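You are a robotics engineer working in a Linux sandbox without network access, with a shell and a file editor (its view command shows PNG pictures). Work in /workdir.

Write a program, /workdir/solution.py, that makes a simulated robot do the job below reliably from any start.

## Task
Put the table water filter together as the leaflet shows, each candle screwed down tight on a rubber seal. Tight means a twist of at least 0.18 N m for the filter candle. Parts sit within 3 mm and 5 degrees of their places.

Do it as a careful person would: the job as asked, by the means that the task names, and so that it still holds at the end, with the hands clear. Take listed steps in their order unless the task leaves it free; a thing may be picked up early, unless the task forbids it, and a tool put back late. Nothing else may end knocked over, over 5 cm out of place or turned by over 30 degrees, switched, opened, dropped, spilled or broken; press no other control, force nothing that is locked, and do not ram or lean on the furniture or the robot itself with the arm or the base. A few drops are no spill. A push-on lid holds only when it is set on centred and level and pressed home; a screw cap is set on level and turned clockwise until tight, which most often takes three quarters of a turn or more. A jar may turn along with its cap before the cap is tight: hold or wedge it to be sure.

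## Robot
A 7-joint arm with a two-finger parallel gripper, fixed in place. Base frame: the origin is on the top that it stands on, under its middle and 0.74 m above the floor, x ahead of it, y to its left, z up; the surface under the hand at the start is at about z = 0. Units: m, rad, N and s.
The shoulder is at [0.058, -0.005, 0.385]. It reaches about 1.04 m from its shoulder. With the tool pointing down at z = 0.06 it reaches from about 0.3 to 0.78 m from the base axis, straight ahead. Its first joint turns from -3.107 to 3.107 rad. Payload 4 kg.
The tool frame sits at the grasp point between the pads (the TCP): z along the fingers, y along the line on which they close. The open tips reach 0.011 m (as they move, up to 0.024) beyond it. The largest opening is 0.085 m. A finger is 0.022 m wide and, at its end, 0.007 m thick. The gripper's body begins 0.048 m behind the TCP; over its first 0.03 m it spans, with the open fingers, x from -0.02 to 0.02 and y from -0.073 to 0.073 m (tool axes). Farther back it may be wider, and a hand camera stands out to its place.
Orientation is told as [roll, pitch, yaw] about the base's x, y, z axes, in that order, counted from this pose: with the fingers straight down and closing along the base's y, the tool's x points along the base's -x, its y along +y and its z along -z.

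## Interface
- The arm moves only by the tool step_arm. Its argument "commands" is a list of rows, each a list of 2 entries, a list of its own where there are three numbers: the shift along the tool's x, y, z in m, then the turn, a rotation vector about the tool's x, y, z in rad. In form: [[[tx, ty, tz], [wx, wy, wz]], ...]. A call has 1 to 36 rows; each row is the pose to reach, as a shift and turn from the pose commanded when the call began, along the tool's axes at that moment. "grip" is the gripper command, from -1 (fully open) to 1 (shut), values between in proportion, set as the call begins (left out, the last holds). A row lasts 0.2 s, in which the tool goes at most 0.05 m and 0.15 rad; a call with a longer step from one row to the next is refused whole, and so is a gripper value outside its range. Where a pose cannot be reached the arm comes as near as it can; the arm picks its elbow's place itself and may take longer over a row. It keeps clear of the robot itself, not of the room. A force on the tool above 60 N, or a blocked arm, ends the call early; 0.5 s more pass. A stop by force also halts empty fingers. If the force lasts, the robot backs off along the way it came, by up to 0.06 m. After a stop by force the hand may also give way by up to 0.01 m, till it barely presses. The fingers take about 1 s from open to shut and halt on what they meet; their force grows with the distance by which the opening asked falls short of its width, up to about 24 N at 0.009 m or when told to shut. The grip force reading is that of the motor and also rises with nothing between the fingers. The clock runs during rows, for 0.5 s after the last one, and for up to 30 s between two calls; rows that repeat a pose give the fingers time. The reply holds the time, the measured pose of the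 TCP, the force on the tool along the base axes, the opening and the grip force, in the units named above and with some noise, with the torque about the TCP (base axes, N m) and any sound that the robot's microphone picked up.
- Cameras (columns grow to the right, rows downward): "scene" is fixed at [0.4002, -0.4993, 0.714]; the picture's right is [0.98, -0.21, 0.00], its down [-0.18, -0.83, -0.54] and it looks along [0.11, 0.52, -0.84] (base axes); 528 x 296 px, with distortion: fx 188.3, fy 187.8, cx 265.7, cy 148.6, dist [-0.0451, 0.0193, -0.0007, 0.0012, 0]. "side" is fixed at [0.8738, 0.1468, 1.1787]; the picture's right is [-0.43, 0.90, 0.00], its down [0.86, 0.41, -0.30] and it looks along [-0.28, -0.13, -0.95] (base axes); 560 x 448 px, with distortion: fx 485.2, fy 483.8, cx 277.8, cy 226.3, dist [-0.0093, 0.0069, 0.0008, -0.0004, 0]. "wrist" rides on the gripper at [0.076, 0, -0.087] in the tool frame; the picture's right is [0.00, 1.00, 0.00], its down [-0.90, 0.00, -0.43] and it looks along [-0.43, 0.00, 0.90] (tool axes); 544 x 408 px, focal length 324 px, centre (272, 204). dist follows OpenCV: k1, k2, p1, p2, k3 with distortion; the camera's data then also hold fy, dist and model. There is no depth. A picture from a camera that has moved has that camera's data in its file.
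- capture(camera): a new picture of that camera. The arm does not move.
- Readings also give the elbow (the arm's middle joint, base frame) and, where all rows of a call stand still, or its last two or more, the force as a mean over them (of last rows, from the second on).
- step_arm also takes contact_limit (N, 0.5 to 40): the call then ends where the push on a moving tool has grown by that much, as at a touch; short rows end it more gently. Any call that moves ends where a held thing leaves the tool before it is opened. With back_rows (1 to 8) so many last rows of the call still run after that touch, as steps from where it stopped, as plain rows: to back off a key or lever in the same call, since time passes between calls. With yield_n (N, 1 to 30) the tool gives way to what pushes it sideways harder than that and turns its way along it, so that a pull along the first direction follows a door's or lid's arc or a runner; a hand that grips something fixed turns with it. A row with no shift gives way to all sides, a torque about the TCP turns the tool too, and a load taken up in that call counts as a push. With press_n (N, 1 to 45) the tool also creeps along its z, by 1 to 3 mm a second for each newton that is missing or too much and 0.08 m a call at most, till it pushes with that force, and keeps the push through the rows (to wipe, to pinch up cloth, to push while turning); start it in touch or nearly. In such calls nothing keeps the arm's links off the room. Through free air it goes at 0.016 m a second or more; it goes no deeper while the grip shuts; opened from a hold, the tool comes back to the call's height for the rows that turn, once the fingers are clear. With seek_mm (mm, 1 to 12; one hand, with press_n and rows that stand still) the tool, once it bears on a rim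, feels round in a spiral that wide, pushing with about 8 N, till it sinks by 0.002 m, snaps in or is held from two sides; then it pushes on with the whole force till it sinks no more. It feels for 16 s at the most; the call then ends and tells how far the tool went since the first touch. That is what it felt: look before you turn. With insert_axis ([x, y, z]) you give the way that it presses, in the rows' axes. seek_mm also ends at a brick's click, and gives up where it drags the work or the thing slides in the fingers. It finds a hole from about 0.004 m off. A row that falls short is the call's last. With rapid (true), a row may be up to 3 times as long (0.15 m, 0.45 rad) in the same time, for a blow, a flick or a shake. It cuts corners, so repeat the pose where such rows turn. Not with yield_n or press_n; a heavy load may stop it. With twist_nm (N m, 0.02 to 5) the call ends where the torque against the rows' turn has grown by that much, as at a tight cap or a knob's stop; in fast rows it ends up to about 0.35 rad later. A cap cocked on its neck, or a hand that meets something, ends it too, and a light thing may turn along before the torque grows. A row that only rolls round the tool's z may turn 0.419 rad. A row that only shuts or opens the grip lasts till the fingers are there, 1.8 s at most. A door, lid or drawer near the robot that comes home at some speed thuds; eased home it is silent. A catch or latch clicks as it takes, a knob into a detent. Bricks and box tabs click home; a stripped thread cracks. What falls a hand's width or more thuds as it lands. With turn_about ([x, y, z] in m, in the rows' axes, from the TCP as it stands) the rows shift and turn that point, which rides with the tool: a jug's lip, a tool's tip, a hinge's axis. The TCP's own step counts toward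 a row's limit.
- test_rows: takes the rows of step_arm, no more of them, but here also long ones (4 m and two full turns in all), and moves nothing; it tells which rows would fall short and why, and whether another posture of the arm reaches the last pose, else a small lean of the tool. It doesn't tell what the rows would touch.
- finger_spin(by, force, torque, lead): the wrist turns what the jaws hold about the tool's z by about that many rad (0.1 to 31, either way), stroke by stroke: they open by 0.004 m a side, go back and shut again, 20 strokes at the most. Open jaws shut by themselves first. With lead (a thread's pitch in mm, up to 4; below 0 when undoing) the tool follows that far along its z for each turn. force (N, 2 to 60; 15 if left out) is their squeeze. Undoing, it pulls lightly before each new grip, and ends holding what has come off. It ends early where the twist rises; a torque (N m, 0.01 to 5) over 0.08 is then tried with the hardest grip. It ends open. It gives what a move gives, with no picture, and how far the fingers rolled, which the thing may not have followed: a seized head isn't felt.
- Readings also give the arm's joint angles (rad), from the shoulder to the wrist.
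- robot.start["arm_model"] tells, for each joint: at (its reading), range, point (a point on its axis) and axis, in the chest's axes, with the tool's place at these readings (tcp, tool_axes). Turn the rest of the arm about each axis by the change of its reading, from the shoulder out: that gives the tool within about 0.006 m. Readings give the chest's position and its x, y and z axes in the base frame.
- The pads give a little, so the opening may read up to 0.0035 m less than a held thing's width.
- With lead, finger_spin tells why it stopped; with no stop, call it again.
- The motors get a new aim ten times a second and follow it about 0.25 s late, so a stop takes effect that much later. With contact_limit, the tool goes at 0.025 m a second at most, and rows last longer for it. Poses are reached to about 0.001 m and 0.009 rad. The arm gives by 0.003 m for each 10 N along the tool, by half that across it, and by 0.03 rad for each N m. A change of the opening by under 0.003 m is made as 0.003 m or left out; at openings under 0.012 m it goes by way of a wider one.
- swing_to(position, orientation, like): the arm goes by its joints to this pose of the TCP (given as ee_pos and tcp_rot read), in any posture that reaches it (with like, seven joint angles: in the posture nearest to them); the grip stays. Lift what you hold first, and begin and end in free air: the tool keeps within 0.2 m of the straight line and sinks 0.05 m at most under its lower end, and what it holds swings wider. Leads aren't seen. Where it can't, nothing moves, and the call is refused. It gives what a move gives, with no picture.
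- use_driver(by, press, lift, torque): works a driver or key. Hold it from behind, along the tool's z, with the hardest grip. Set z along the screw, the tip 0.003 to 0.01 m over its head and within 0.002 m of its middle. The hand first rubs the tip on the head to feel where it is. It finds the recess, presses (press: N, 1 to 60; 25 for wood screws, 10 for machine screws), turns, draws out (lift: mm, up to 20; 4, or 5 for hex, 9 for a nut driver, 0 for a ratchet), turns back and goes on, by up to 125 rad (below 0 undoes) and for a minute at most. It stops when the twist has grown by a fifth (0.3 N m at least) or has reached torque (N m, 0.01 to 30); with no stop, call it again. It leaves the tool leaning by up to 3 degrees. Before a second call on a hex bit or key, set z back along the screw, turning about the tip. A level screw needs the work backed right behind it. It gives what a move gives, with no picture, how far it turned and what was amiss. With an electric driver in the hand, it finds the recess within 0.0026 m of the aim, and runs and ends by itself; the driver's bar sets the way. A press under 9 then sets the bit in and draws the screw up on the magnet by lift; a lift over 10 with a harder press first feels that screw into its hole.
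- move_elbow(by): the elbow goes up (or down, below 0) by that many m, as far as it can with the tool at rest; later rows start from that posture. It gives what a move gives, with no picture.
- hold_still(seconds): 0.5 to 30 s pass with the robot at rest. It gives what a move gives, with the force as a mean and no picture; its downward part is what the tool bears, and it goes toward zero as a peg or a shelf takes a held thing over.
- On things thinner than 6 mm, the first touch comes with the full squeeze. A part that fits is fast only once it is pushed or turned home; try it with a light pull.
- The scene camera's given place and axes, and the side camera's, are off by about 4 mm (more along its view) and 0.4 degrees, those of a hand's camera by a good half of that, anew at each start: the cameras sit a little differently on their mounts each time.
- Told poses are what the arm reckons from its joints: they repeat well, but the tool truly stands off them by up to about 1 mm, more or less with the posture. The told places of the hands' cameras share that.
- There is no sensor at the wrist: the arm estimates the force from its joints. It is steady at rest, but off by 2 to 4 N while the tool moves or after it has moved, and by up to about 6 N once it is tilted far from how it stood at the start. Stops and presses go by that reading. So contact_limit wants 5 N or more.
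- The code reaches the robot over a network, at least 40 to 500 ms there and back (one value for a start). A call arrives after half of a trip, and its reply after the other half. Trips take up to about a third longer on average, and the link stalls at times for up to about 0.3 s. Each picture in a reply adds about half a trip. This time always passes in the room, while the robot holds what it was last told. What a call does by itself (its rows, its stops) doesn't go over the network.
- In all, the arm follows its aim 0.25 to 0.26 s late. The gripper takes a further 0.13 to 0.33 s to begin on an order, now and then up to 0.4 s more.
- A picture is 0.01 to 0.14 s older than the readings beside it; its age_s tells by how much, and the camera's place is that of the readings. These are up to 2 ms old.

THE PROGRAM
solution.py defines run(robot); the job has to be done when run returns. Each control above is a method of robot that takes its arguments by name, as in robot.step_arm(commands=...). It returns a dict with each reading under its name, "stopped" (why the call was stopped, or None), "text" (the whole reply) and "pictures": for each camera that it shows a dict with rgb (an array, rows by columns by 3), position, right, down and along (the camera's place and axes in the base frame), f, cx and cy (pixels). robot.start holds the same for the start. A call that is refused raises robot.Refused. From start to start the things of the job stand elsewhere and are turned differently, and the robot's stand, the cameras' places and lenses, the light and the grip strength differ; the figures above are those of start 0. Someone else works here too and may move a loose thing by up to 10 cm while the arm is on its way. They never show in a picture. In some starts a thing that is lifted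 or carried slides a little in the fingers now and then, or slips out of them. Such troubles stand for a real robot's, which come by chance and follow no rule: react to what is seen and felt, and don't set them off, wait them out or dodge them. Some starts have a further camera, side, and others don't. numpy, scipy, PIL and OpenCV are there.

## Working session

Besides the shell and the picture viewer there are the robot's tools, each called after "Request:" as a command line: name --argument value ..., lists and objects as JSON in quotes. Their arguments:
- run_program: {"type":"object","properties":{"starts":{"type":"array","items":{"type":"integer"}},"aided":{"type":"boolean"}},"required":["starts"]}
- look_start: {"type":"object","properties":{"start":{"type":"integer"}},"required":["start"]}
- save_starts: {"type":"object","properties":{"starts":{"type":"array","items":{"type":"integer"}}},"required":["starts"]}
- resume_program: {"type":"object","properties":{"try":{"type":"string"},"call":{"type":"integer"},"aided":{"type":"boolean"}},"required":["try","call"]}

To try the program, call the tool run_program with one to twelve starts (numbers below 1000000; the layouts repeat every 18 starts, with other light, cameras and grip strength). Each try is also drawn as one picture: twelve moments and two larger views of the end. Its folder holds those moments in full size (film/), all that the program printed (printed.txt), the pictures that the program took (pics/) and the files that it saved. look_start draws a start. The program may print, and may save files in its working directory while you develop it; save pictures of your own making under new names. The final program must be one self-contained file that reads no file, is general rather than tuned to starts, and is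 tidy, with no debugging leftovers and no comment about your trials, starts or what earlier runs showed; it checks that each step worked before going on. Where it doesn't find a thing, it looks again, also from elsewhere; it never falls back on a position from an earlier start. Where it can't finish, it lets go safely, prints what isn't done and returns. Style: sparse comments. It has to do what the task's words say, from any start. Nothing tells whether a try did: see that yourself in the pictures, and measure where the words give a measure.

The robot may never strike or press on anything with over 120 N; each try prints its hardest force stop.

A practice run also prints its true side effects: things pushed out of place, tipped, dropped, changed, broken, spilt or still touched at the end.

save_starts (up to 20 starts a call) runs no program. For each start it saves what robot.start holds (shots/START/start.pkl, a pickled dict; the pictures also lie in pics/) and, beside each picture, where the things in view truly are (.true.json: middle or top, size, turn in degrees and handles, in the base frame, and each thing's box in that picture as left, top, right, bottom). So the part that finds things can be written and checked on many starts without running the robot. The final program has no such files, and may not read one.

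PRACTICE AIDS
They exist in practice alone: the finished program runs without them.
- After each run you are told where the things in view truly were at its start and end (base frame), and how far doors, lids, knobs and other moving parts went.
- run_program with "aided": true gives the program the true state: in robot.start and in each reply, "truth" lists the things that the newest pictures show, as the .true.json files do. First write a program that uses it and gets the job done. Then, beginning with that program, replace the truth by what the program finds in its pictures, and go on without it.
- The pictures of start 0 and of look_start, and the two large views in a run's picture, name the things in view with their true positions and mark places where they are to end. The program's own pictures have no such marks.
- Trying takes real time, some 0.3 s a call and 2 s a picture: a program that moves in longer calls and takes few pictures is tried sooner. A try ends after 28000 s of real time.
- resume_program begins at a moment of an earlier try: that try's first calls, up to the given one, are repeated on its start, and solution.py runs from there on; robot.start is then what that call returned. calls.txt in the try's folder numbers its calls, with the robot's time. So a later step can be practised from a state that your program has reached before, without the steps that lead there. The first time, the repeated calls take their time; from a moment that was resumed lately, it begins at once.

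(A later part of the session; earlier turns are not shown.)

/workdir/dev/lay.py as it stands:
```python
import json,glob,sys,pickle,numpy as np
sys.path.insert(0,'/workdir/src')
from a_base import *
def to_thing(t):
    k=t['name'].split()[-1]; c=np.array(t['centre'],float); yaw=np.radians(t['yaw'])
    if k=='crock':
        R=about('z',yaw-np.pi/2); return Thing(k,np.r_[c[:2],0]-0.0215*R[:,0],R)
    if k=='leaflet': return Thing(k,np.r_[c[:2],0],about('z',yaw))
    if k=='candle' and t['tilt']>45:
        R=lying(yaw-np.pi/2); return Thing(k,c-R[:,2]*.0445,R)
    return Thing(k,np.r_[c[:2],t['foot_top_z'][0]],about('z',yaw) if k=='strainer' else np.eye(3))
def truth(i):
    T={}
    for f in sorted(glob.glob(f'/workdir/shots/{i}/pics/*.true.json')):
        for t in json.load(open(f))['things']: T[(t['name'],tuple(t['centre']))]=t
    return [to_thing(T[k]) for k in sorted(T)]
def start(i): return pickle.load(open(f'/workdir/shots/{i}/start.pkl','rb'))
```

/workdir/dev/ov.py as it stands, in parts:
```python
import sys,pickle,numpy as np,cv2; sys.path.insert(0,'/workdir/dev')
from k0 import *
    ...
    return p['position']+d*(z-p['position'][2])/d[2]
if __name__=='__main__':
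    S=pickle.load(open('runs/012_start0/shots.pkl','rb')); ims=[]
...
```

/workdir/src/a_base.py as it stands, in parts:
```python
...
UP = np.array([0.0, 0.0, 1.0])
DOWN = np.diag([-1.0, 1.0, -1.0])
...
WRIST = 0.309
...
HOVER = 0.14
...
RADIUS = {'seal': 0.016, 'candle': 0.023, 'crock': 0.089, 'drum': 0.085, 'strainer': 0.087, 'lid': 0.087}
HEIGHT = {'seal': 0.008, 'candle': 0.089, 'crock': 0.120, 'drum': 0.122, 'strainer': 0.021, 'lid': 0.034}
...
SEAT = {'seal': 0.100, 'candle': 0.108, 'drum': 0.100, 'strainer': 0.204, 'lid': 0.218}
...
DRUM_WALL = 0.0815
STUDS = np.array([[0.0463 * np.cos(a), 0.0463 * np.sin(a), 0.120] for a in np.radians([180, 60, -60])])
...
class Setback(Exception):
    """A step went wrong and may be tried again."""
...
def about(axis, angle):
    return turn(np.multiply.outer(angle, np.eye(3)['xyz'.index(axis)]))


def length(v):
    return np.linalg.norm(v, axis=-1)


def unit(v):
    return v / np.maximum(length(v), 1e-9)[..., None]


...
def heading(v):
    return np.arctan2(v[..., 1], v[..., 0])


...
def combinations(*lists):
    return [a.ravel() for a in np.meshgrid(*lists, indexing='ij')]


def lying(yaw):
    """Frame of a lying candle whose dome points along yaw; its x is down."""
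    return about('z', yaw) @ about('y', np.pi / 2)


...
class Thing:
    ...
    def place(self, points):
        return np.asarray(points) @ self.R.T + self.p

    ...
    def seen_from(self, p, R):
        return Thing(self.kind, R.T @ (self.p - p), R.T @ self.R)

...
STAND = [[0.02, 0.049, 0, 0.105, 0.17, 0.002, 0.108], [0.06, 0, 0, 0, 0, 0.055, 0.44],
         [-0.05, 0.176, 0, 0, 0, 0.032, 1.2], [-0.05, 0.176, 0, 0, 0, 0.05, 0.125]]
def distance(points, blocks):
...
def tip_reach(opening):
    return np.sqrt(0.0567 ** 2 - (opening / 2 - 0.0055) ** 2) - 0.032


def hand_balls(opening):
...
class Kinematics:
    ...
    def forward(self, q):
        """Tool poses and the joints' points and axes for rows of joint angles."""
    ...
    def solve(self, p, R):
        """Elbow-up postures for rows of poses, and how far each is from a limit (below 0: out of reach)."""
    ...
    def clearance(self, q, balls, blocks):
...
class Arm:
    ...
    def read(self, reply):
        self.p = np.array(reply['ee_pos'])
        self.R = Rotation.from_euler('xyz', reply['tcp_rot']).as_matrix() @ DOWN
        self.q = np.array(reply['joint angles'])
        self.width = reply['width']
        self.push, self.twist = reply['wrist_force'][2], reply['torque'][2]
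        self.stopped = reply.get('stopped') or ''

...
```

```bash
cd /workdir; for r in 006 007 008; do echo == $r; cut -c1-230 runs/${r}_start0/printed.txt | tail -45; done; cat dev/x4.py | tail -30
```

```text
== 006
True
spin [ 0.433  -0.0885  0.1946]   F [0.6, -1.2, 1.5] T [0.21, 0.09, -0.08] w 0.0652 0.1 t 179.8 
   >> mean force: [0.71, -1.19, 1.02] | fingers rolled: 2.007 | strokes: 2
      TRUE candle [0.433, -0.089, 0.159] [0.048, 0.046, 0.089] -91.0 0 [0.114, 0.203]
      TRUE crock [0.481, -0.041, 0.06] [0.178, 0.221, 0.12] 135.0 0 [0.0, 0.12]
      TRUE seal [0.433, -0.088, 0.104] [0.032, 0.032, 0.008] -71.0 0 [0.1, 0.108]
spin [ 0.4331 -0.0886  0.1939]   F [1.6, -1.7, 0.9] T [0.33, 0.15, 0.0] w 0.0644 0.0 t 188.6 
   >> mean force: [1.58, -1.7, 0.84] | fingers rolled: 2.007 | strokes: 2
      TRUE candle [0.433, -0.089, 0.158] [0.048, 0.046, 0.089] 154.0 0 [0.113, 0.202]
      TRUE crock [0.481, -0.041, 0.06] [0.178, 0.221, 0.12] 135.0 0 [0.0, 0.12]
      TRUE seal [0.433, -0.088, 0.104] [0.032, 0.032, 0.008] -71.0 0 [0.1, 0.108]
spin [ 0.4327 -0.0882  0.1938]   F [0.7, 0.3, 1.2] T [-0.03, -0.1, -0.07] w 0.0648 0.1 t 213.1 
   >> mean force: [0.71, 0.31, 1.25] | fingers rolled: 2.007 | strokes: 2
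      TRUE candle [0.433, -0.089, 0.157] [0.048, 0.046, 0.089] 39.0 0 [0.113, 0.202]
      TRUE crock [0.481, -0.041, 0.06] [0.178, 0.221, 0.12] 135.0 0 [0.0, 0.12]
      TRUE seal [0.433, -0.088, 0.104] [0.032, 0.032, 0.008] -71.0 0 [0.1, 0.108]
spin [ 0.4331 -0.0886  0.1927]   F [0.4, -2.0, -0.2] T [0.44, -0.02, -0.03] w 0.068 0.2 t 237.6 
   >> mean force: [0.32, -1.98, -0.29] | fingers rolled: 2.007 | strokes: 2
      TRUE candle [0.433, -0.089, 0.157] [0.048, 0.046, 0.089] -76.0 0 [0.112, 0.201]
      TRUE crock [0.481, -0.041, 0.06] [0.178, 0.221, 0.12] 135.0 0 [0.0, 0.12]
      TRUE seal [0.433, -0.088, 0.104] [0.032, 0.032, 0.008] -71.0 0 [0.1, 0.108]
spin [ 0.433  -0.0888  0.1925]   F [0.7, -2.2, 1.6] T [0.41, 0.13, -0.07] w 0.0684 0.1 t 261.7 
   >> mean force: [0.69, -2.19, 1.55] | fingers rolled: 2.007 | strokes: 2
      TRUE candle [0.433, -0.089, 0.156] [0.048, 0.046, 0.089] 170.0 0 [0.111, 0.2]
      TRUE crock [0.481, -0.041, 0.06] [0.178, 0.221, 0.12] 135.0 0 [0.0, 0.12]
      TRUE seal [0.433, -0.088, 0.104] [0.032, 0.032, 0.008] -71.0 0 [0.1, 0.108]
spin [ 0.4331 -0.0889  0.1918]   F [0.1, -0.1, 0.1] T [0.19, -0.08, 0.03] w 0.0648 0.1 t 286.2 
   >> mean force: [0.08, -0.14, 0.01] | fingers rolled: 2.007 | strokes: 2
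      TRUE candle [0.433, -0.089, 0.155] [0.048, 0.046, 0.089] 55.0 0 [0.111, 0.2]
      TRUE crock [0.481, -0.041, 0.06] [0.178, 0.221, 0.12] 135.0 0 [0.0, 0.12]
      TRUE seal [0.433, -0.088, 0.104] [0.032, 0.032, 0.008] -71.0 0 [0.1, 0.108]
spin [ 0.433  -0.089   0.1921]   F [1.1, -1.7, 0.5] T [0.33, 0.03, -0.06] w 0.068 0.1 t 310.9 
   >> mean force: [1.16, -1.67, 0.6] | fingers rolled: 2.007 | strokes: 3
      TRUE candle [0.433, -0.089, 0.155] [0.048, 0.046, 0.089] -60.0 0 [0.11, 0.199]
      TRUE crock [0.481, -0.041, 0.06] [0.178, 0.221, 0.12] 135.0 0 [0.0, 0.12]
      TRUE seal [0.433, -0.088, 0.104] [0.032, 0.032, 0.008] -71.0 0 [0.1, 0.108]
spin [ 0.4328 -0.0889  0.1913]   F [-0.8, -0.6, 0.1] T [0.21, -0.07, 0.0] w 0.068 0.1 t 334.9 
   >> mean force: [-0.84, -0.57, 0.09] | fingers rolled: 2.007 | strokes: 3
      TRUE candle [0.433, -0.089, 0.154] [0.048, 0.046, 0.089] -174.0 0 [0.11, 0.199]
      TRUE crock [0.481, -0.041, 0.06] [0.178, 0.221, 0.12] 135.0 0 [0.0, 0.12]
      TRUE seal [0.433, -0.088, 0.104] [0.032, 0.032, 0.008] -71.0 0 [0.1, 0.108]
== 007
spin [ 0.4329 -0.0889  0.1903]  the twist at the wrist rose to the torque asked for F [2.2, -1.5, 0.4] T [0.21, 0.32, 0.01] w 0.0655 0.0 t 377.2 
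53.5675573348999
   >> mean force: [2.22, -1.47, 0.48] | fingers rolled: 4.957 | strokes: 4 | stopped: the twist at the wrist rose to the torque asked for
      TRUE candle [0.433, -0.089, 0.152] [0.048, 0.046, 0.089] -96.0 0 [0.108, 0.197]
      TRUE crock [0.481, -0.041, 0.06] [0.178, 0.221, 0.12] 135.0 0 [0.0, 0.12]
      TRUE seal [0.511, -0.069, 0.104] [0.032, 0.032, 0.008] -178.0 0 [0.1, 0.108]
spin [ 0.4328 -0.0891  0.1904]  the twist at the wrist rose to the torque asked for F [0.3, -2.1, 0.7] T [0.41, 0.0, -0.11] w 0.0673 0.0 t 390.5 
19.95743751525879
   >> mean force: [0.25, -2.09, 0.83] | fingers rolled: 0.017 | strokes: 2 | stopped: the twist at the wrist rose to the torque asked for
      TRUE candle [0.433, -0.089, 0.153] [0.048, 0.046, 0.089] -94.0 0 [0.108, 0.197]
      TRUE crock [0.481, -0.041, 0.06] [0.178, 0.221, 0.12] 135.0 0 [0.0, 0.12]
      TRUE seal [0.511, -0.069, 0.104] [0.032, 0.032, 0.008] -178.0 0 [0.1, 0.108]
spin [ 0.4328 -0.0889  0.1908]  the twist at the wrist rose to the torque asked for F [-0.8, -0.9, 1.0] T [0.29, -0.2, -0.07] w 0.0655 0.1 t 404.2 
15.793612957000732
   >> mean force: [-0.66, -0.93, 1.13] | fingers rolled: 0.017 | strokes: 2 | stopped: the twist at the wrist rose to the torque asked for
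      TRUE candle [0.433, -0.089, 0.152] [0.048, 0.046, 0.089] -101.0 0 [0.108, 0.197]
      TRUE crock [0.481, -0.041, 0.06] [0.178, 0.221, 0.12] 135.0 0 [0.0, 0.12]
      TRUE seal [0.511, -0.069, 0.104] [0.032, 0.032, 0.008] -178.0 0 [0.1, 0.108]
== 008
[0.41, 0.651, 0.96, 2.053, -0.757, 0.833, -2.37]
roll 0.30 q7 -2.616 [0.4333, -0.0891, 0.1915] Fz -0.4 Tz -0.03 0.068  [('candle', -174.0, [0.433, -0.089, 0.154]), ('crock', 135.0, [0.481, -0.041, 0.06])] t 336.3 rt 0.9 []
roll -5.52 q7 1.171 [0.4338, -0.09, 0.1916] Fz 1.0 Tz 0.02 0.068  [('candle', -174.0, [0.433, -0.089, 0.154]), ('crock', 135.0, [0.481, -0.041, 0.06])] t 341.2 rt 3.4 []
grip 0.0000 [ 0.433  -0.0892  0.1911]   F [1.3, -0.7, 1.7] T [0.37, 0.22, 0.0] w 0.0452 22.9 t 343.2 
roll 4.20 q7 -1.145 [0.4331, -0.0888, 0.1897] Fz 1.8 Tz -0.07 0.0452  [('candle', -56.0, [0.433, -0.089, 0.153]), ('crock', 135.0, [0.481, -0.041, 0.06])] t 346.8 rt 7.7 []
   >> joints allow a turn about the tool's z of: [2.094, -6.283]
roll 1.20 q7 -1.738 [0.4333, -0.089, 0.1894] Fz 0.8 Tz -0.06 0.0452 stopped in row 15: the torque grew by the amount a [('candle', -94.0, [0.433, -0.089, 0.153]), ('crock', 135.0, [0.481, -0.041, 0.06])] t 351.4 rt 10.0 []
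   >> joints allow a turn about the tool's z of: [1.396, -6.283] | stopped in row 15: the torque grew by the amount asked; the commanded pose is now the measured one
roll 0.04 q7 -1.766 [0.4333, -0.089, 0.1894] Fz 1.0 Tz -0.15 0.0452  [('candle', -96.0, [0.433, -0.089, 0.153]), ('crock', 135.0, [0.481, -0.041, 0.06])] t 352.7 rt 3.0 []
roll 0.04 q7 -1.798 [0.4332, -0.0889, 0.1893] Fz 1.1 Tz 0.08 0.0452  [('candle', -97.0, [0.433, -0.089, 0.152]), ('crock', 135.0, [0.481, -0.041, 0.06])] t 354.0 rt 3.6 []
roll 0.04 q7 -1.829 [0.4333, -0.089, 0.1892] Fz 1.2 Tz 0.57 0.0452  [('candle', -99.0, [0.433, -0.089, 0.152]), ('crock', 135.0, [0.481, -0.041, 0.06])] t 355.3 rt 3.2 []
roll 0.04 q7 -1.862 [0.4334, -0.0889, 0.1892] Fz 0.6 Tz 0.71 0.0452  [('candle', -100.0, [0.433, -0.089, 0.152]), ('crock', 135.0, [0.481, -0.041, 0.06])] t 356.6 rt 3.1 []
roll 0.04 q7 -1.895 [0.4335, -0.089, 0.1892] Fz 1.0 Tz 0.69 0.0456  [('candle', -100.0, [0.433, -0.089, 0.152]), ('crock', 135.0, [0.481, -0.041, 0.06])] t 357.9 rt 3.0 []
roll 0.04 q7 -1.939 [0.4337, -0.089, 0.1892] Fz 1.5 Tz 0.67 0.0456  [('candle', -101.0, [0.433, -0.089, 0.152]), ('crock', 135.0, [0.481, -0.041, 0.06])] t 359.2 rt 2.8 []
roll 0.04 q7 -1.972 [0.433, -0.0889, 0.1892] Fz 1.7 Tz 0.48 0.046  [('candle', -101.0, [0.433, -0.089, 0.152]), ('crock', 135.0, [0.481, -0.041, 0.06])] t 360.5 rt 2.8 []
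roll 0.04 q7 -2.018 [0.4335, -0.089, 0.1892] Fz 1.1 Tz 0.22 0.046  [('candle', -101.0, [0.433, -0.089, 0.152]), ('crock', 135.0, [0.481, -0.041, 0.06])] t 361.8 rt 2.8 []
roll 0.04 q7 -2.054 [0.4338, -0.0891, 0.1892] Fz 1.1 Tz 0.48 0.046  [('candle', -101.0, [0.433, -0.089, 0.152]), ('crock', 135.0, [0.481, -0.041, 0.06])] t 363.1 rt 2.7 []
roll 0.04 q7 -2.091 [0.4328, -0.0886, 0.1891] Fz 1.3 Tz 0.41 0.046  [('candle', -101.0, [0.433, -0.089, 0.152]), ('crock', 135.0, [0.481, -0.041, 0.06])] t 364.4 rt 2.6 []
roll 0.04 q7 -2.126 [0.4328, -0.0887, 0.1891] Fz 1.8 Tz 0.32 0.0456  [('candle', -101.0, [0.433, -0.089, 0.152]), ('crock', 135.0, [0.481, -0.041, 0.06])] t 365.7 rt 2.8 []
roll 0.04 q7 -2.162 [0.4335, -0.0889, 0.1891] Fz 0.0 Tz 0.31 0.0452  [('candle', -101.0, [0.433, -0.089, 0.152]), ('crock', 135.0, [0.481, -0.041, 0.06])] t 367.0 rt 2.8 []
roll 0.04 q7 -2.197 [0.4336, -0.0889, 0.1891] Fz 0.5 Tz 0.35 0.0452  [('candle', -101.0, [0.433, -0.089, 0.152]), ('crock', 135.0, [0.481, -0.041, 0.06])] t 368.3 rt 2.7 []
roll 0.04 q7 -2.238 [0.4336, -0.089, 0.1892] Fz 0.7 Tz 0.27 0.0448  [('candle', -101.0, [0.433, -0.089, 0.152]), ('crock', 135.0, [0.481, -0.041, 0.06])] t 369.6 rt 2.9 []
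roll 0.04 q7 -2.271 [0.4336, -0.089, 0.1892] Fz -0.1 Tz 0.27 0.0445  [('candle', -101.0, [0.433, -0.089, 0.152]), ('crock', 135.0, [0.481, -0.041, 0.06])] t 370.9 rt 2.8 []
roll 0.04 q7 -2.320 [0.4333, -0.0889, 0.1893] Fz 0.9 Tz -0.23 0.0441  [('candle', -101.0, [0.433, -0.089, 0.152]), ('crock', 135.0, [0.481, -0.041, 0.06])] t 372.2 rt 2.8 []
   >> mean force: [0.0, -0.85, 1.07] | joints allow a turn about the tool's z of: [0.873, -6.283]
def roll(x,a,n,rest=0,dz=0,**k):
    rows=[[[0,0,dz*i/n],[0,0,a*i/n]] for i in range(1,n+1)]; t=time.time()
    x.last=x.r.step_arm(commands=rows+rows[-1:]*rest,**k); L=x.last
    T={t['name'].split()[-1]:t for t in L['truth'] if np.hypot(*(np.array(t['centre'][:2])-(STUDS[0] if 'crock' not in t['name'] else (.48,-.04))))<.02}
    print('roll %.2f q7 %.3f'%(a,L['joint angles'][6]),L['ee_pos'],'Fz',L['wrist_force'][2],'Tz',L['torque'][2],L['width'],(L['stopped'] or '')[:50],[(k,v['yaw'],v['centre']) for k,v in T.items()],'t',L['time'],'rt %.1f'%(time.time()-t),[v for k,v in L.items() if 'sound' in k or 'heard' in k])
def run(robot):
    x=X(robot); pi=np.pi; st=STUDS[0]; x.snap('a')
    q7=x.last['joint angles'][6]; print(x.last['joint angles'])
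    roll(x,.3,2); sg=np.sign(x.last['joint angles'][6]-q7); q7=x.last['joint angles'][6]
    roll(x,-2.9-sg*q7,14); x.grip(0)
    roll(x,4.2,12,dz=.0012,twist_nm=.2); txt(x)
    roll(x,1.2,24,dz=.0003,twist_nm=.15); txt(x)
    for i in range(16): roll(x,.04,1,rest=2)
    txt(x)
    x.save()
```

```bash
cd /workdir/src && cat > c_plan.py <<'E'


# ---------------------------------------------------------------- planning

YAWS = np.radians(np.arange(-180, 180, 15))
FLIP = np.radians(45)

# Opening before the grip, opening asked for, width when held, height of the finger tips over the foot.
GRIP = {'seal': (0.046, 0.0275, 0.030, 0.0023), 'candle': (0.066, 0.0, 0.0455, 0.053),
        'drum': (0.030, 0.0, 0.003, 0.092), 'strainer': (0.040, 0.0, 0.016, 0.0066),
        'lid': (0.050, 0.0, 0.025, 0.018)}


@dataclass
class Grasp:
    """A tool pose in the frame of a thing, the way up from it, and what follows: mount, stand or lay."""
    thing: Thing
    p: np.ndarray
    R: np.ndarray
    away: np.ndarray
    opening: float
    then: str
    cost: float

    def pose(self):
        return self.thing.place(self.p), self.thing.R @ self.R


def way_up(R, kind):
    """From a grip to the pose over it: between the fingers, and for a small thing partly along the tool."""
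    way = unit(UP - R[:, 2, 1:2] * R[:, :, 1])
    if kind in ('seal', 'candle'):
        way = way - R[:, :, 2]
    return way * HOVER / way[:, 2:]


def upright_grips(thing, azimuth):
    kind = thing.kind
    _, _, width, low = GRIP[kind]
    steepest = {'seal': 45, 'candle': 45, 'drum': 20, 'strainer': 45, 'lid': 50}[kind]
    leans = np.radians([a for a in (0, 10, -10, 20, -20, 30, -30, 38, -38, 45, 50) if abs(a) <= steepest])
    yaw, lean, side = combinations(azimuth + YAWS, leans, [-DRUM_WALL, DRUM_WALL] if kind == 'drum' else [0.0])
    R = about('z', yaw) @ DOWN @ about('y', lean)
    tip, corner = tip_reach(width) * R[:, :, 2], -0.011 * np.sign(lean)[:, None] * R[:, :, 0]
    p = thing.p + side[:, None] * R[:, :, 1] - tip - np.abs(lean)[:, None] * corner
    if kind == 'candle':
        low = low - 0.02 * np.abs(lean)
    p[:, 2] = thing.p[2] + low - tip[:, 2] - corner[:, 2]
    direct = np.abs(lean) < (0.01 if kind == 'candle' else 0.36)
    return p, R, np.full(len(p), GRIP[kind][0]), np.where(direct, 'mount', 'stand'), 3 * np.abs(lean) + 2.0 * ~direct


def lying_grips(thing, pitches=(45, 38, 52, 25, 12, 0, -12, -25, -35, -45), rolls=(0, 14, -14, 28, -28), sides=(0, 1)):
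    """Grips across a lying candle. One that points well towards its foot can stand it up."""
    pitch, roll, side = combinations(np.radians(pitches), np.radians(rolls), np.pi * np.array(sides))
    frame = about('z', heading(-thing.R[:, 2]) + np.pi) @ DOWN @ about('x', roll)
    R = frame @ about('y', pitch) @ about('z', side)
    opening = np.where(np.abs(roll) > 0.3, 0.056, GRIP['candle'][0])
    depth = tip_reach(0.046) * np.cos(pitch) + 0.011 * np.abs(np.sin(pitch))
    lift = np.maximum(0.002, depth - (0.02 - (opening / 2 + 0.007) * np.abs(np.sin(roll))) / np.cos(roll))
    p = thing.middle - lift[:, None] * frame[:, :, 2]
    stands = pitch > 0.6
    cost = np.where(stands, 2 + 3 * np.abs(pitch - FLIP), 5 + np.abs(pitch)) + 3 * np.abs(roll)
    return p, R, opening, np.where(stands, 'stand', 'lay'), np.where(depth - lift > 0.006, cost, np.inf)


class Planner:
    def __init__(self, arm):
        self.arm, self.model = arm, arm.model

    def rate(self, p, R, away, balls, blocks):
        """Cost of coming to each pose from over it: infinite where the arm would hit or fall short."""
        cost = np.zeros(len(p))
        for share in (0.0, 1.0, 0.2, 0.5):
            left = np.flatnonzero(np.isfinite(cost))
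            if not len(left):
                break
            q, slack = self.model.solve(p[left] + share * away[left], R[left])
            clear = self.model.clearance(q, balls, blocks)
            worry = 1.5 * np.maximum(0, 1 - clear / 0.02) ** 2 + np.maximum(0, 1 - slack / 0.25) ** 2
            if share == 1.0:
                worry += 0.08 * np.abs(q - self.arm.q).max(1) + 0.03 * q[:, 6] ** 2
            cost[left] += np.where((slack > 0) & (clear > 0.002), worry, np.inf)
        return cost

    def grasp(self, thing, blocks, grips=None):
        azimuth = heading(thing.p - self.model.shoulder)
        p, R, opening, then, cost = grips or (upright_grips(thing, azimuth) if thing.upright else lying_grips(thing))
        away = way_up(R, thing.kind)
        for wide in np.unique(opening):
            these = opening == wide
            cost[these] += self.rate(p[these], R[these], away[these], hand_balls(wide), blocks)
        i = np.argmin(cost)
        return Grasp(thing, (p[i] - thing.p) @ thing.R, thing.R.T @ R[i], away[i], opening[i], then[i], cost[i])

    def putting(self, held, places, frames, blocks, away=None):
        """Costs of putting the held thing into each of the given poses."""
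        R = frames @ held.R.T
        p = places - R @ held.p
        away = way_up(R, held.kind) if away is None else np.tile(away, (len(p), 1))
        return self.rate(p, R, away, hand_balls(GRIP[held.kind][0]), blocks)

    def spot(self, held, table, blocks, goal, upright):
        """A free place on the table where the held thing can be put down and gripped better."""
        x, y = combinations(np.arange(0.0, 0.8, 0.04), np.arange(-0.6, 0.6, 0.04))
        spots = np.c_[x, y, np.zeros(len(x))]
        room = distance(spots, blocks) - (RADIUS[held.kind] if upright else 0.05)
        usable = (table.find_simplex(spots[:, :2]) >= 0) & (room > 0.015)
        usable &= np.abs(length(spots[:, :2] - self.model.shoulder[:2]) - 0.5) < 0.19
        spots, room = spots[usable], room[usable]
        worry = length(spots - goal) + length(spots[:, :2] - self.arm.p[:2]) + 20 * np.maximum(0, 0.07 - room)
        for batch in np.array_split(np.argsort(worry), len(spots) // 20 + 1):
            i, yaw = combinations(batch, YAWS)
            frames = about('z', yaw) if upright else lying(yaw)
            places = spots[i] + (0 if upright else RADIUS['candle'] * UP - HEIGHT['candle'] / 2 * frames[:, :, 2])
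            cost = worry[i] + self.putting(held, places, frames, blocks)
            for k in np.argsort(cost)[:np.isfinite(cost).sum()][:80]:
                thing = Thing(held.kind, places[k], frames[k])
                after = self.grasp(thing, blocks, None if upright else lying_grips(thing, [45], [0], [0]))
                if after.cost < 3.5 and after.then == ('mount' if upright else 'stand'):
                    return thing
        raise Setback(f'no free place to put the {held.kind} down')

    def route(self, p, R, balls, blocks):
        """A clear path of joint angles to a pose, as low as may be."""
        model = self.model
        goal, slack = model.solve(p[None], R[None])
        if slack[0] < -0.07:
            raise Setback('a pose is out of reach')
        ends = np.array([self.arm.q, goal[0]])
        blocks = blocks + [[0, 0, 0, 2, 2, 0, 0.1]]
        wanted = min(0.03, model.clearance(ends, balls, blocks).min() - 0.004)
        tips, frames = model.forward(ends)[:2]
        best = -np.inf, None
        for level in (0, 0.24, 0.31, 0.38, 0.45):
            raised = np.c_[tips[:, :2], np.maximum(tips[:, 2], level)]
            wrist = raised - WRIST * frames[:, :, 2] - model.shoulder
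            vias, slack = model.solve(raised + wrist * (np.clip(length(wrist), 0.3, 0.69) / length(wrist) - 1)[:, None], frames)
            vias = np.where(((tips[:, 2] < level) & (slack > -0.07))[:, None], vias, ends)
            middle = np.r_[np.clip(vias[:, 0].mean(), -0.6, 0.6), 0.25, 0, 1.55, 0, 1.34, vias[:, 6].mean()]
            for stops in ([ends[0], *vias, ends[1]], [ends[0], vias[0], middle, vias[1], ends[1]])[:1 + (level > 0.35)]:
                path = np.vstack([np.linspace(a, b, 40) for a, b in zip(stops, stops[1:])])
                clear = model.clearance(path, balls, blocks).min()
                if clear >= wanted:
                    return path
                best = max(best, (clear, path), key=lambda option: option[0])
        if best[0] < 0.004:
            raise Setback('no clear way for the arm')
        return best[1]
E
cat > /tmp/p1.py <<'E'
import sys,time; sys.path.insert(0,'/workdir/dev')
from lay import *
exec(open('/workdir/src/c_plan.py').read())
class FA: pass
def sim(T,tag,verbose=True):
    arm=FA(); arm.model=K; arm.q=np.array([0,.1,0,1.5,0,1,0.]); arm.p=K.forward(arm.q[None])[0][0]; P=Planner(arm)
    crock=[t for t in T if t.kind=='crock'][0]; loose=[t for t in T if t.kind not in('crock','leaflet')]; fixed=[t for t in T if t.kind in('crock','leaflet')]; fitted=[]
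    table=Delaunay([t.middle[:2] for t in T]+[[0,0]])
    B=lambda *skip:STAND+[b for t in loose+fixed+fitted if t not in skip for b in t.blocks()]
    out=[]; rows=0
    def go(p,R,balls):
        nonlocal rows
        path=P.route(p,R,balls,B()); c=K.clearance(path,balls,B()).min(); arm.q=path[-1]; arm.p=p; rows+=np.abs(np.diff(path,axis=0)).max(1).sum()/.13
        if c<.015: out.append('[route %.3f]'%c)
    for kind,n in (('seal',3),('candle',3),('drum',1),('strainer',1),('lid',1)):
      for k in range(n):
        for it in range(4):
            g=min([P.grasp(t,B(t)) for t in loose if t.kind==kind],key=lambda g:g.cost)
            if not np.isfinite(g.cost): out.append(f'FAIL {kind} {g.thing.p.round(2)}'); print(tag,*out); return False
            p,R=g.pose(); go(p+g.away,R,hand_balls(g.opening)); held=g.thing.seen_from(p,R); loose.remove(g.thing)
            lean=np.degrees(np.arccos(-R[2,2]))
            if not(g.then=='mount' and lean<1 and g.cost<1.2) and not (kind=='candle' and g.then=='stand' and g.cost<3): out.append(f'{kind[:4]}:{g.then}/{lean:.0f}/{g.cost:.1f}')
            balls=np.vstack([hand_balls(GRIP[kind][2]),held.balls()])
            if g.then=='mount': break
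            if g.then=='lay':
                z=held.R[:,2]; x=unit(UP-z[2]*z); held.R=np.c_[x,np.cross(z,x),z]
            t=P.spot(held,table,B(),crock.p,g.then=='stand'); R=t.R@held.R.T; p=t.p-R@held.p
            go(p+way_up(R[None],kind)[0],R,balls); loose.append(t)
        s=crock.place(STUDS[k]) if n==3 else crock.p.copy(); s[2]=SEAT[kind]
        fr=about('z',YAWS) if kind!='strainer' else crock.R@about('z',np.array([.5,-.5])*np.pi)
        c=P.putting(held,np.tile(s,(len(fr),1)),fr,B(crock,*fitted),HOVER*UP); i=np.argmin(c)
        if not c[i]<1.5: out.append(f'mount {kind} {c[i]:.1f}')
        R=fr[i]@held.R.T; go(s-R@held.p+HOVER*UP,R,balls); fitted.append(Thing(kind,s))
    if verbose: print(tag,'rows',int(rows),*out)
    return True
K=Kinematics(start(0))
def layout(i):
    T=truth(i)
    if i in (3,4,14): T.append(Thing('crock',np.array({3:[.466,-.057,0],4:[.537,-.057,0],14:[.537,-.198,0]}[i]),about('z',np.pi/4)))
    return T
if __name__=='__main__':
  for i in range(18):
    t=time.time()
    try: sim(layout(i),i)
    except Setback as e: print(i,'SETBACK',e)
  print(time.time()-t)
E
python3 /tmp/p1.py
```

```text
0 rows 195 cand:stand/40/3.3 cand:lay/14/5.9 drum:mount/10/1.1
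1 seal:mount/nan/0.1 FAIL seal [ 0.9  -0.02  0.  ]
2 rows 197 cand:mount/nan/0.1 stra:mount/nan/0.1
3 rows 194 seal:mount/20/1.3 lid:mount/20/1.2
4 rows 193 seal:mount/10/0.6 seal:mount/10/0.6 cand:lay/0/5.3 drum:mount/nan/0.3 stra:mount/20/1.1
5 rows 224 seal:mount/10/0.6 cand:stand/40/3.3 cand:mount/nan/0.1 cand:lay/35/5.8 stra:mount/10/0.6 lid:mount/10/0.7
6 rows 259 seal:mount/10/0.6 cand:lay/12/5.3 cand:lay/0/5.4 drum:mount/10/0.8 stra:mount/nan/0.1
7 rows 187 cand:stand/40/3.2 cand:stand/40/3.2 cand:lay/12/5.3 drum:mount/nan/0.1 lid:mount/10/0.6
8 rows 238 seal:mount/10/0.6 seal:mount/20/1.5 cand:lay/0/5.0 cand:mount/nan/0.1 cand:lay/0/5.2 cand:lay/25/5.6
9 seal:mount/10/0.6 FAIL seal [0.1  0.23 0.  ]
10 rows 232 seal:mount/10/0.6 cand:lay/0/5.1 drum:mount/10/0.9 lid:mount/20/1.2
11 rows 242 seal:mount/10/0.6 seal:mount/20/1.1 seal:mount/20/1.6 cand:stand/40/3.5 cand:lay/0/5.1 cand:mount/nan/0.1 cand:lay/0/5.1 drum:mount/nan/0.1 lid:mount/10/0.7
12 seal:mount/10/0.9 seal:mount/20/1.2 cand:stand/40/4.6 cand:lay/12/5.3 FAIL candle [ 0.82 -0.32  0.02]
13 rows 228 seal:mount/20/1.2 cand:lay/0/5.1 cand:lay/nan/5.1 drum:mount/nan/0.2
14 seal:mount/10/0.6 FAIL candle [ 0.86 -0.18  0.02]
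15 rows 221 seal:mount/10/0.6 seal:mount/10/0.6 cand:lay/12/5.3 cand:lay/25/5.7 drum:mount/10/1.0
16 rows 209 cand:lay/0/5.1 drum:mount/10/1.1 stra:mount/20/1.1
17 cand:lay/0/5.1 FAIL candle [0.83 0.38 0.02]
1.5718727111816406/tmp/p1.py:21: RuntimeWarning: invalid value encountered in arccos
  lean=np.degrees(np.arccos(-R[2,2]))
```

```bash
cd /workdir; python3 - <<'E'
import re
s=open('src/c_plan.py').read()
s=s.replace("rolls=(0, 14, -14, 28, -28)","rolls=(0, 12, -12, 20, -20, 28, -28)")
s=s.replace("opening = np.where(np.abs(roll) > 0.3, 0.056, GRIP['candle'][0])","opening = np.where(np.abs(roll) > 0.3, 0.055, GRIP['candle'][0])")
s=s.replace("(0.02 - (opening / 2 + 0.007) * np.abs(np.sin(roll)))","(0.0205 - (opening / 2 + 0.004) * np.abs(np.sin(roll)))")
open('src/c_plan.py','w').write(s)
E
cat > /tmp/p2.py <<'E'
exec(open('/tmp/p1.py').read().split("if __name__")[0])
for i,xy in ((1,(.898,-.021)),(9,(.104,.233))):
    T=layout(i); t=min(T,key=lambda t:length(t.middle[:2]-xy)); arm=FA(); arm.model=K; arm.q=np.zeros(7); P=Planner(arm)
    for o in [o for o in T if length(o.p-t.p)<.3]:
        g=P.grasp(t,STAND+[b for u in T if u is not t and u is not o for b in u.blocks()]); p,R=g.pose(); print(i,'without',o.kind,g.cost,R[:,2].round(2),R[:,0].round(2))
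    p,R,op,then,cost=upright_grips(t,heading(t.p-K.shoulder)); away=way_up(R,'seal'); B=STAND+[b for u in T if u is not t for b in u.blocks()]
    out=[]
    for sh in (0,.2,.5,1):
        q,s=K.solve(p+sh*away,R); out.append((s,K.clearance(q,hand_balls(.046),B),q))
    sc=np.min([np.minimum(s/10,c) for s,c,q in out],0)
    for k in np.argsort(-sc)[:6]: print(R[k,:,2].round(2),R[k,:,0].round(2),[(s[k].round(2).item(),c[k].round(3).item()) for s,c,q in out],out[0][2][k].round(2))
E
python3 /tmp/p2.py; python3 /tmp/p1.py 2>/dev/null | grep -E "^(12|14|17|5|6) "
```

```text
1 without drum 3.6552320879852442 [ 0.5  -0.01 -0.87] [ 0.87 -0.02  0.5 ]
1 without lid inf [ 0.  0. -1.] [ 1.   -0.03  0.  ]
1 without seal inf [ 0.  0. -1.] [ 1.   -0.03  0.  ]
[ 0.43 -0.26 -0.87] [ 0.74 -0.45  0.5 ] [(0.26, -0.009), (0.35, -0.008), (0.44, 0.005), (0.54, 0.035)] [ 0.09  1.46  0.    0.54  0.45  0.75 -0.91]
[ 0.42 -0.45 -0.79] [ 0.54 -0.57  0.62] [(0.12, -0.006), (0.23, -0.01), (0.35, -0.0), (0.46, 0.035)] [ 0.17  1.56  0.    0.4   0.71  0.91 -1.35]
[ 0.42 -0.45 -0.79] [-0.54  0.57 -0.62] [(0.13, -0.006), (0.24, -0.01), (0.35, -0.0), (0.46, 0.035)] [0.17 1.56 0.   0.41 0.71 0.91 1.79]
[ 0.49 -0.51 -0.71] [ 0.49 -0.51  0.71] [(0.26, -0.009), (0.36, -0.014), (0.48, -0.006), (0.6, 0.033)] [ 0.21  1.54  0.    0.54  0.94  0.84 -1.6 ]
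[ 0.53 -0.32 -0.79] [ 0.67 -0.41  0.62] [(0.48, -0.019), (0.48, -0.017), (0.49, -0.001), (0.54, 0.03)] [ 0.12  1.41  0.    0.77  0.8   0.56 -1.28]
[ 0.34 -0.01 -0.94] [ 0.94 -0.02  0.34] [(-0.07, -0.021), (0.07, -0.009), (0.19, 0.026), (0.28, 0.048)] [-0.03  1.57  0.    0.21 -0.    1.01  0.  ]
9 without drum inf [ 0.  0. -1.] [0.19 0.98 0.  ]
9 without lid inf [ 0.  0. -1.] [0.19 0.98 0.  ]
9 without seal inf [ 0.  0. -1.] [0.19 0.98 0.  ]
9 without seal inf [ 0.  0. -1.] [0.19 0.98 0.  ]
9 without seal inf [ 0.  0. -1.] [0.19 0.98 0.  ]
[ 0.05 -0.61 -0.79] [-0.06  0.79 -0.62] [(0.59, -0.003), (0.6, 0.007), (0.63, 0.022), (0.71, 0.036)] [1.5  1.09 0.   1.86 0.12 0.85 0.04]
[ 0.04 -0.5  -0.87] [-0.06  0.86 -0.5 ] [(0.44, -0.003), (0.45, 0.004), (0.48, 0.016), (0.55, 0.041)] [1.49 1.01 0.   2.01 0.13 0.65 0.03]
[-0.11 -0.6  -0.79] [ 0.15  0.77 -0.62] [(0.6, -0.003), (0.61, 0.005), (0.64, 0.02), (0.7, 0.056)] [1.38 1.09 0.   1.85 0.   0.87 0.  ]
[ 0.03 -0.34 -0.94] [-0.07  0.94 -0.34] [(0.27, -0.003), (0.27, 0.002), (0.28, 0.009), (0.35, 0.042)] [1.46 0.94 0.   2.19 0.17 0.37 0.01]
[-0.09 -0.49 -0.87] [ 0.16  0.85 -0.5 ] [(0.46, -0.003), (0.46, 0.003), (0.49, 0.014), (0.56, 0.056)] [1.38 1.01 0.   2.   0.   0.66 0.  ]
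[-0.06 -0.34 -0.94] [ 0.18  0.92 -0.34] [(0.27, -0.003), (0.28, 0.0), (0.29, 0.007), (0.36, 0.047)] [1.38 0.94 0.   2.18 0.   0.38 0.  ]
5 rows 225 seal:mount/10/0.6 cand:stand/40/3.2 cand:mount/nan/0.1 cand:lay/35/5.8 stra:mount/10/0.6 lid:mount/10/0.7
6 rows 259 seal:mount/10/0.6 cand:lay/12/5.3 cand:lay/0/5.4 drum:mount/10/0.8 stra:mount/nan/0.1
12 rows 203 seal:mount/10/0.9 seal:mount/20/1.2 cand:stand/51/3.6 cand:stand/42/3.9 cand:lay/12/5.3 lid:mount/10/0.7
14 rows 156 seal:mount/10/0.6 cand:stand/46/4.0 lid:mount/10/0.6
17 rows 217 cand:stand/46/3.9 cand:lay/37/7.1 lid:mount/20/1.2
```

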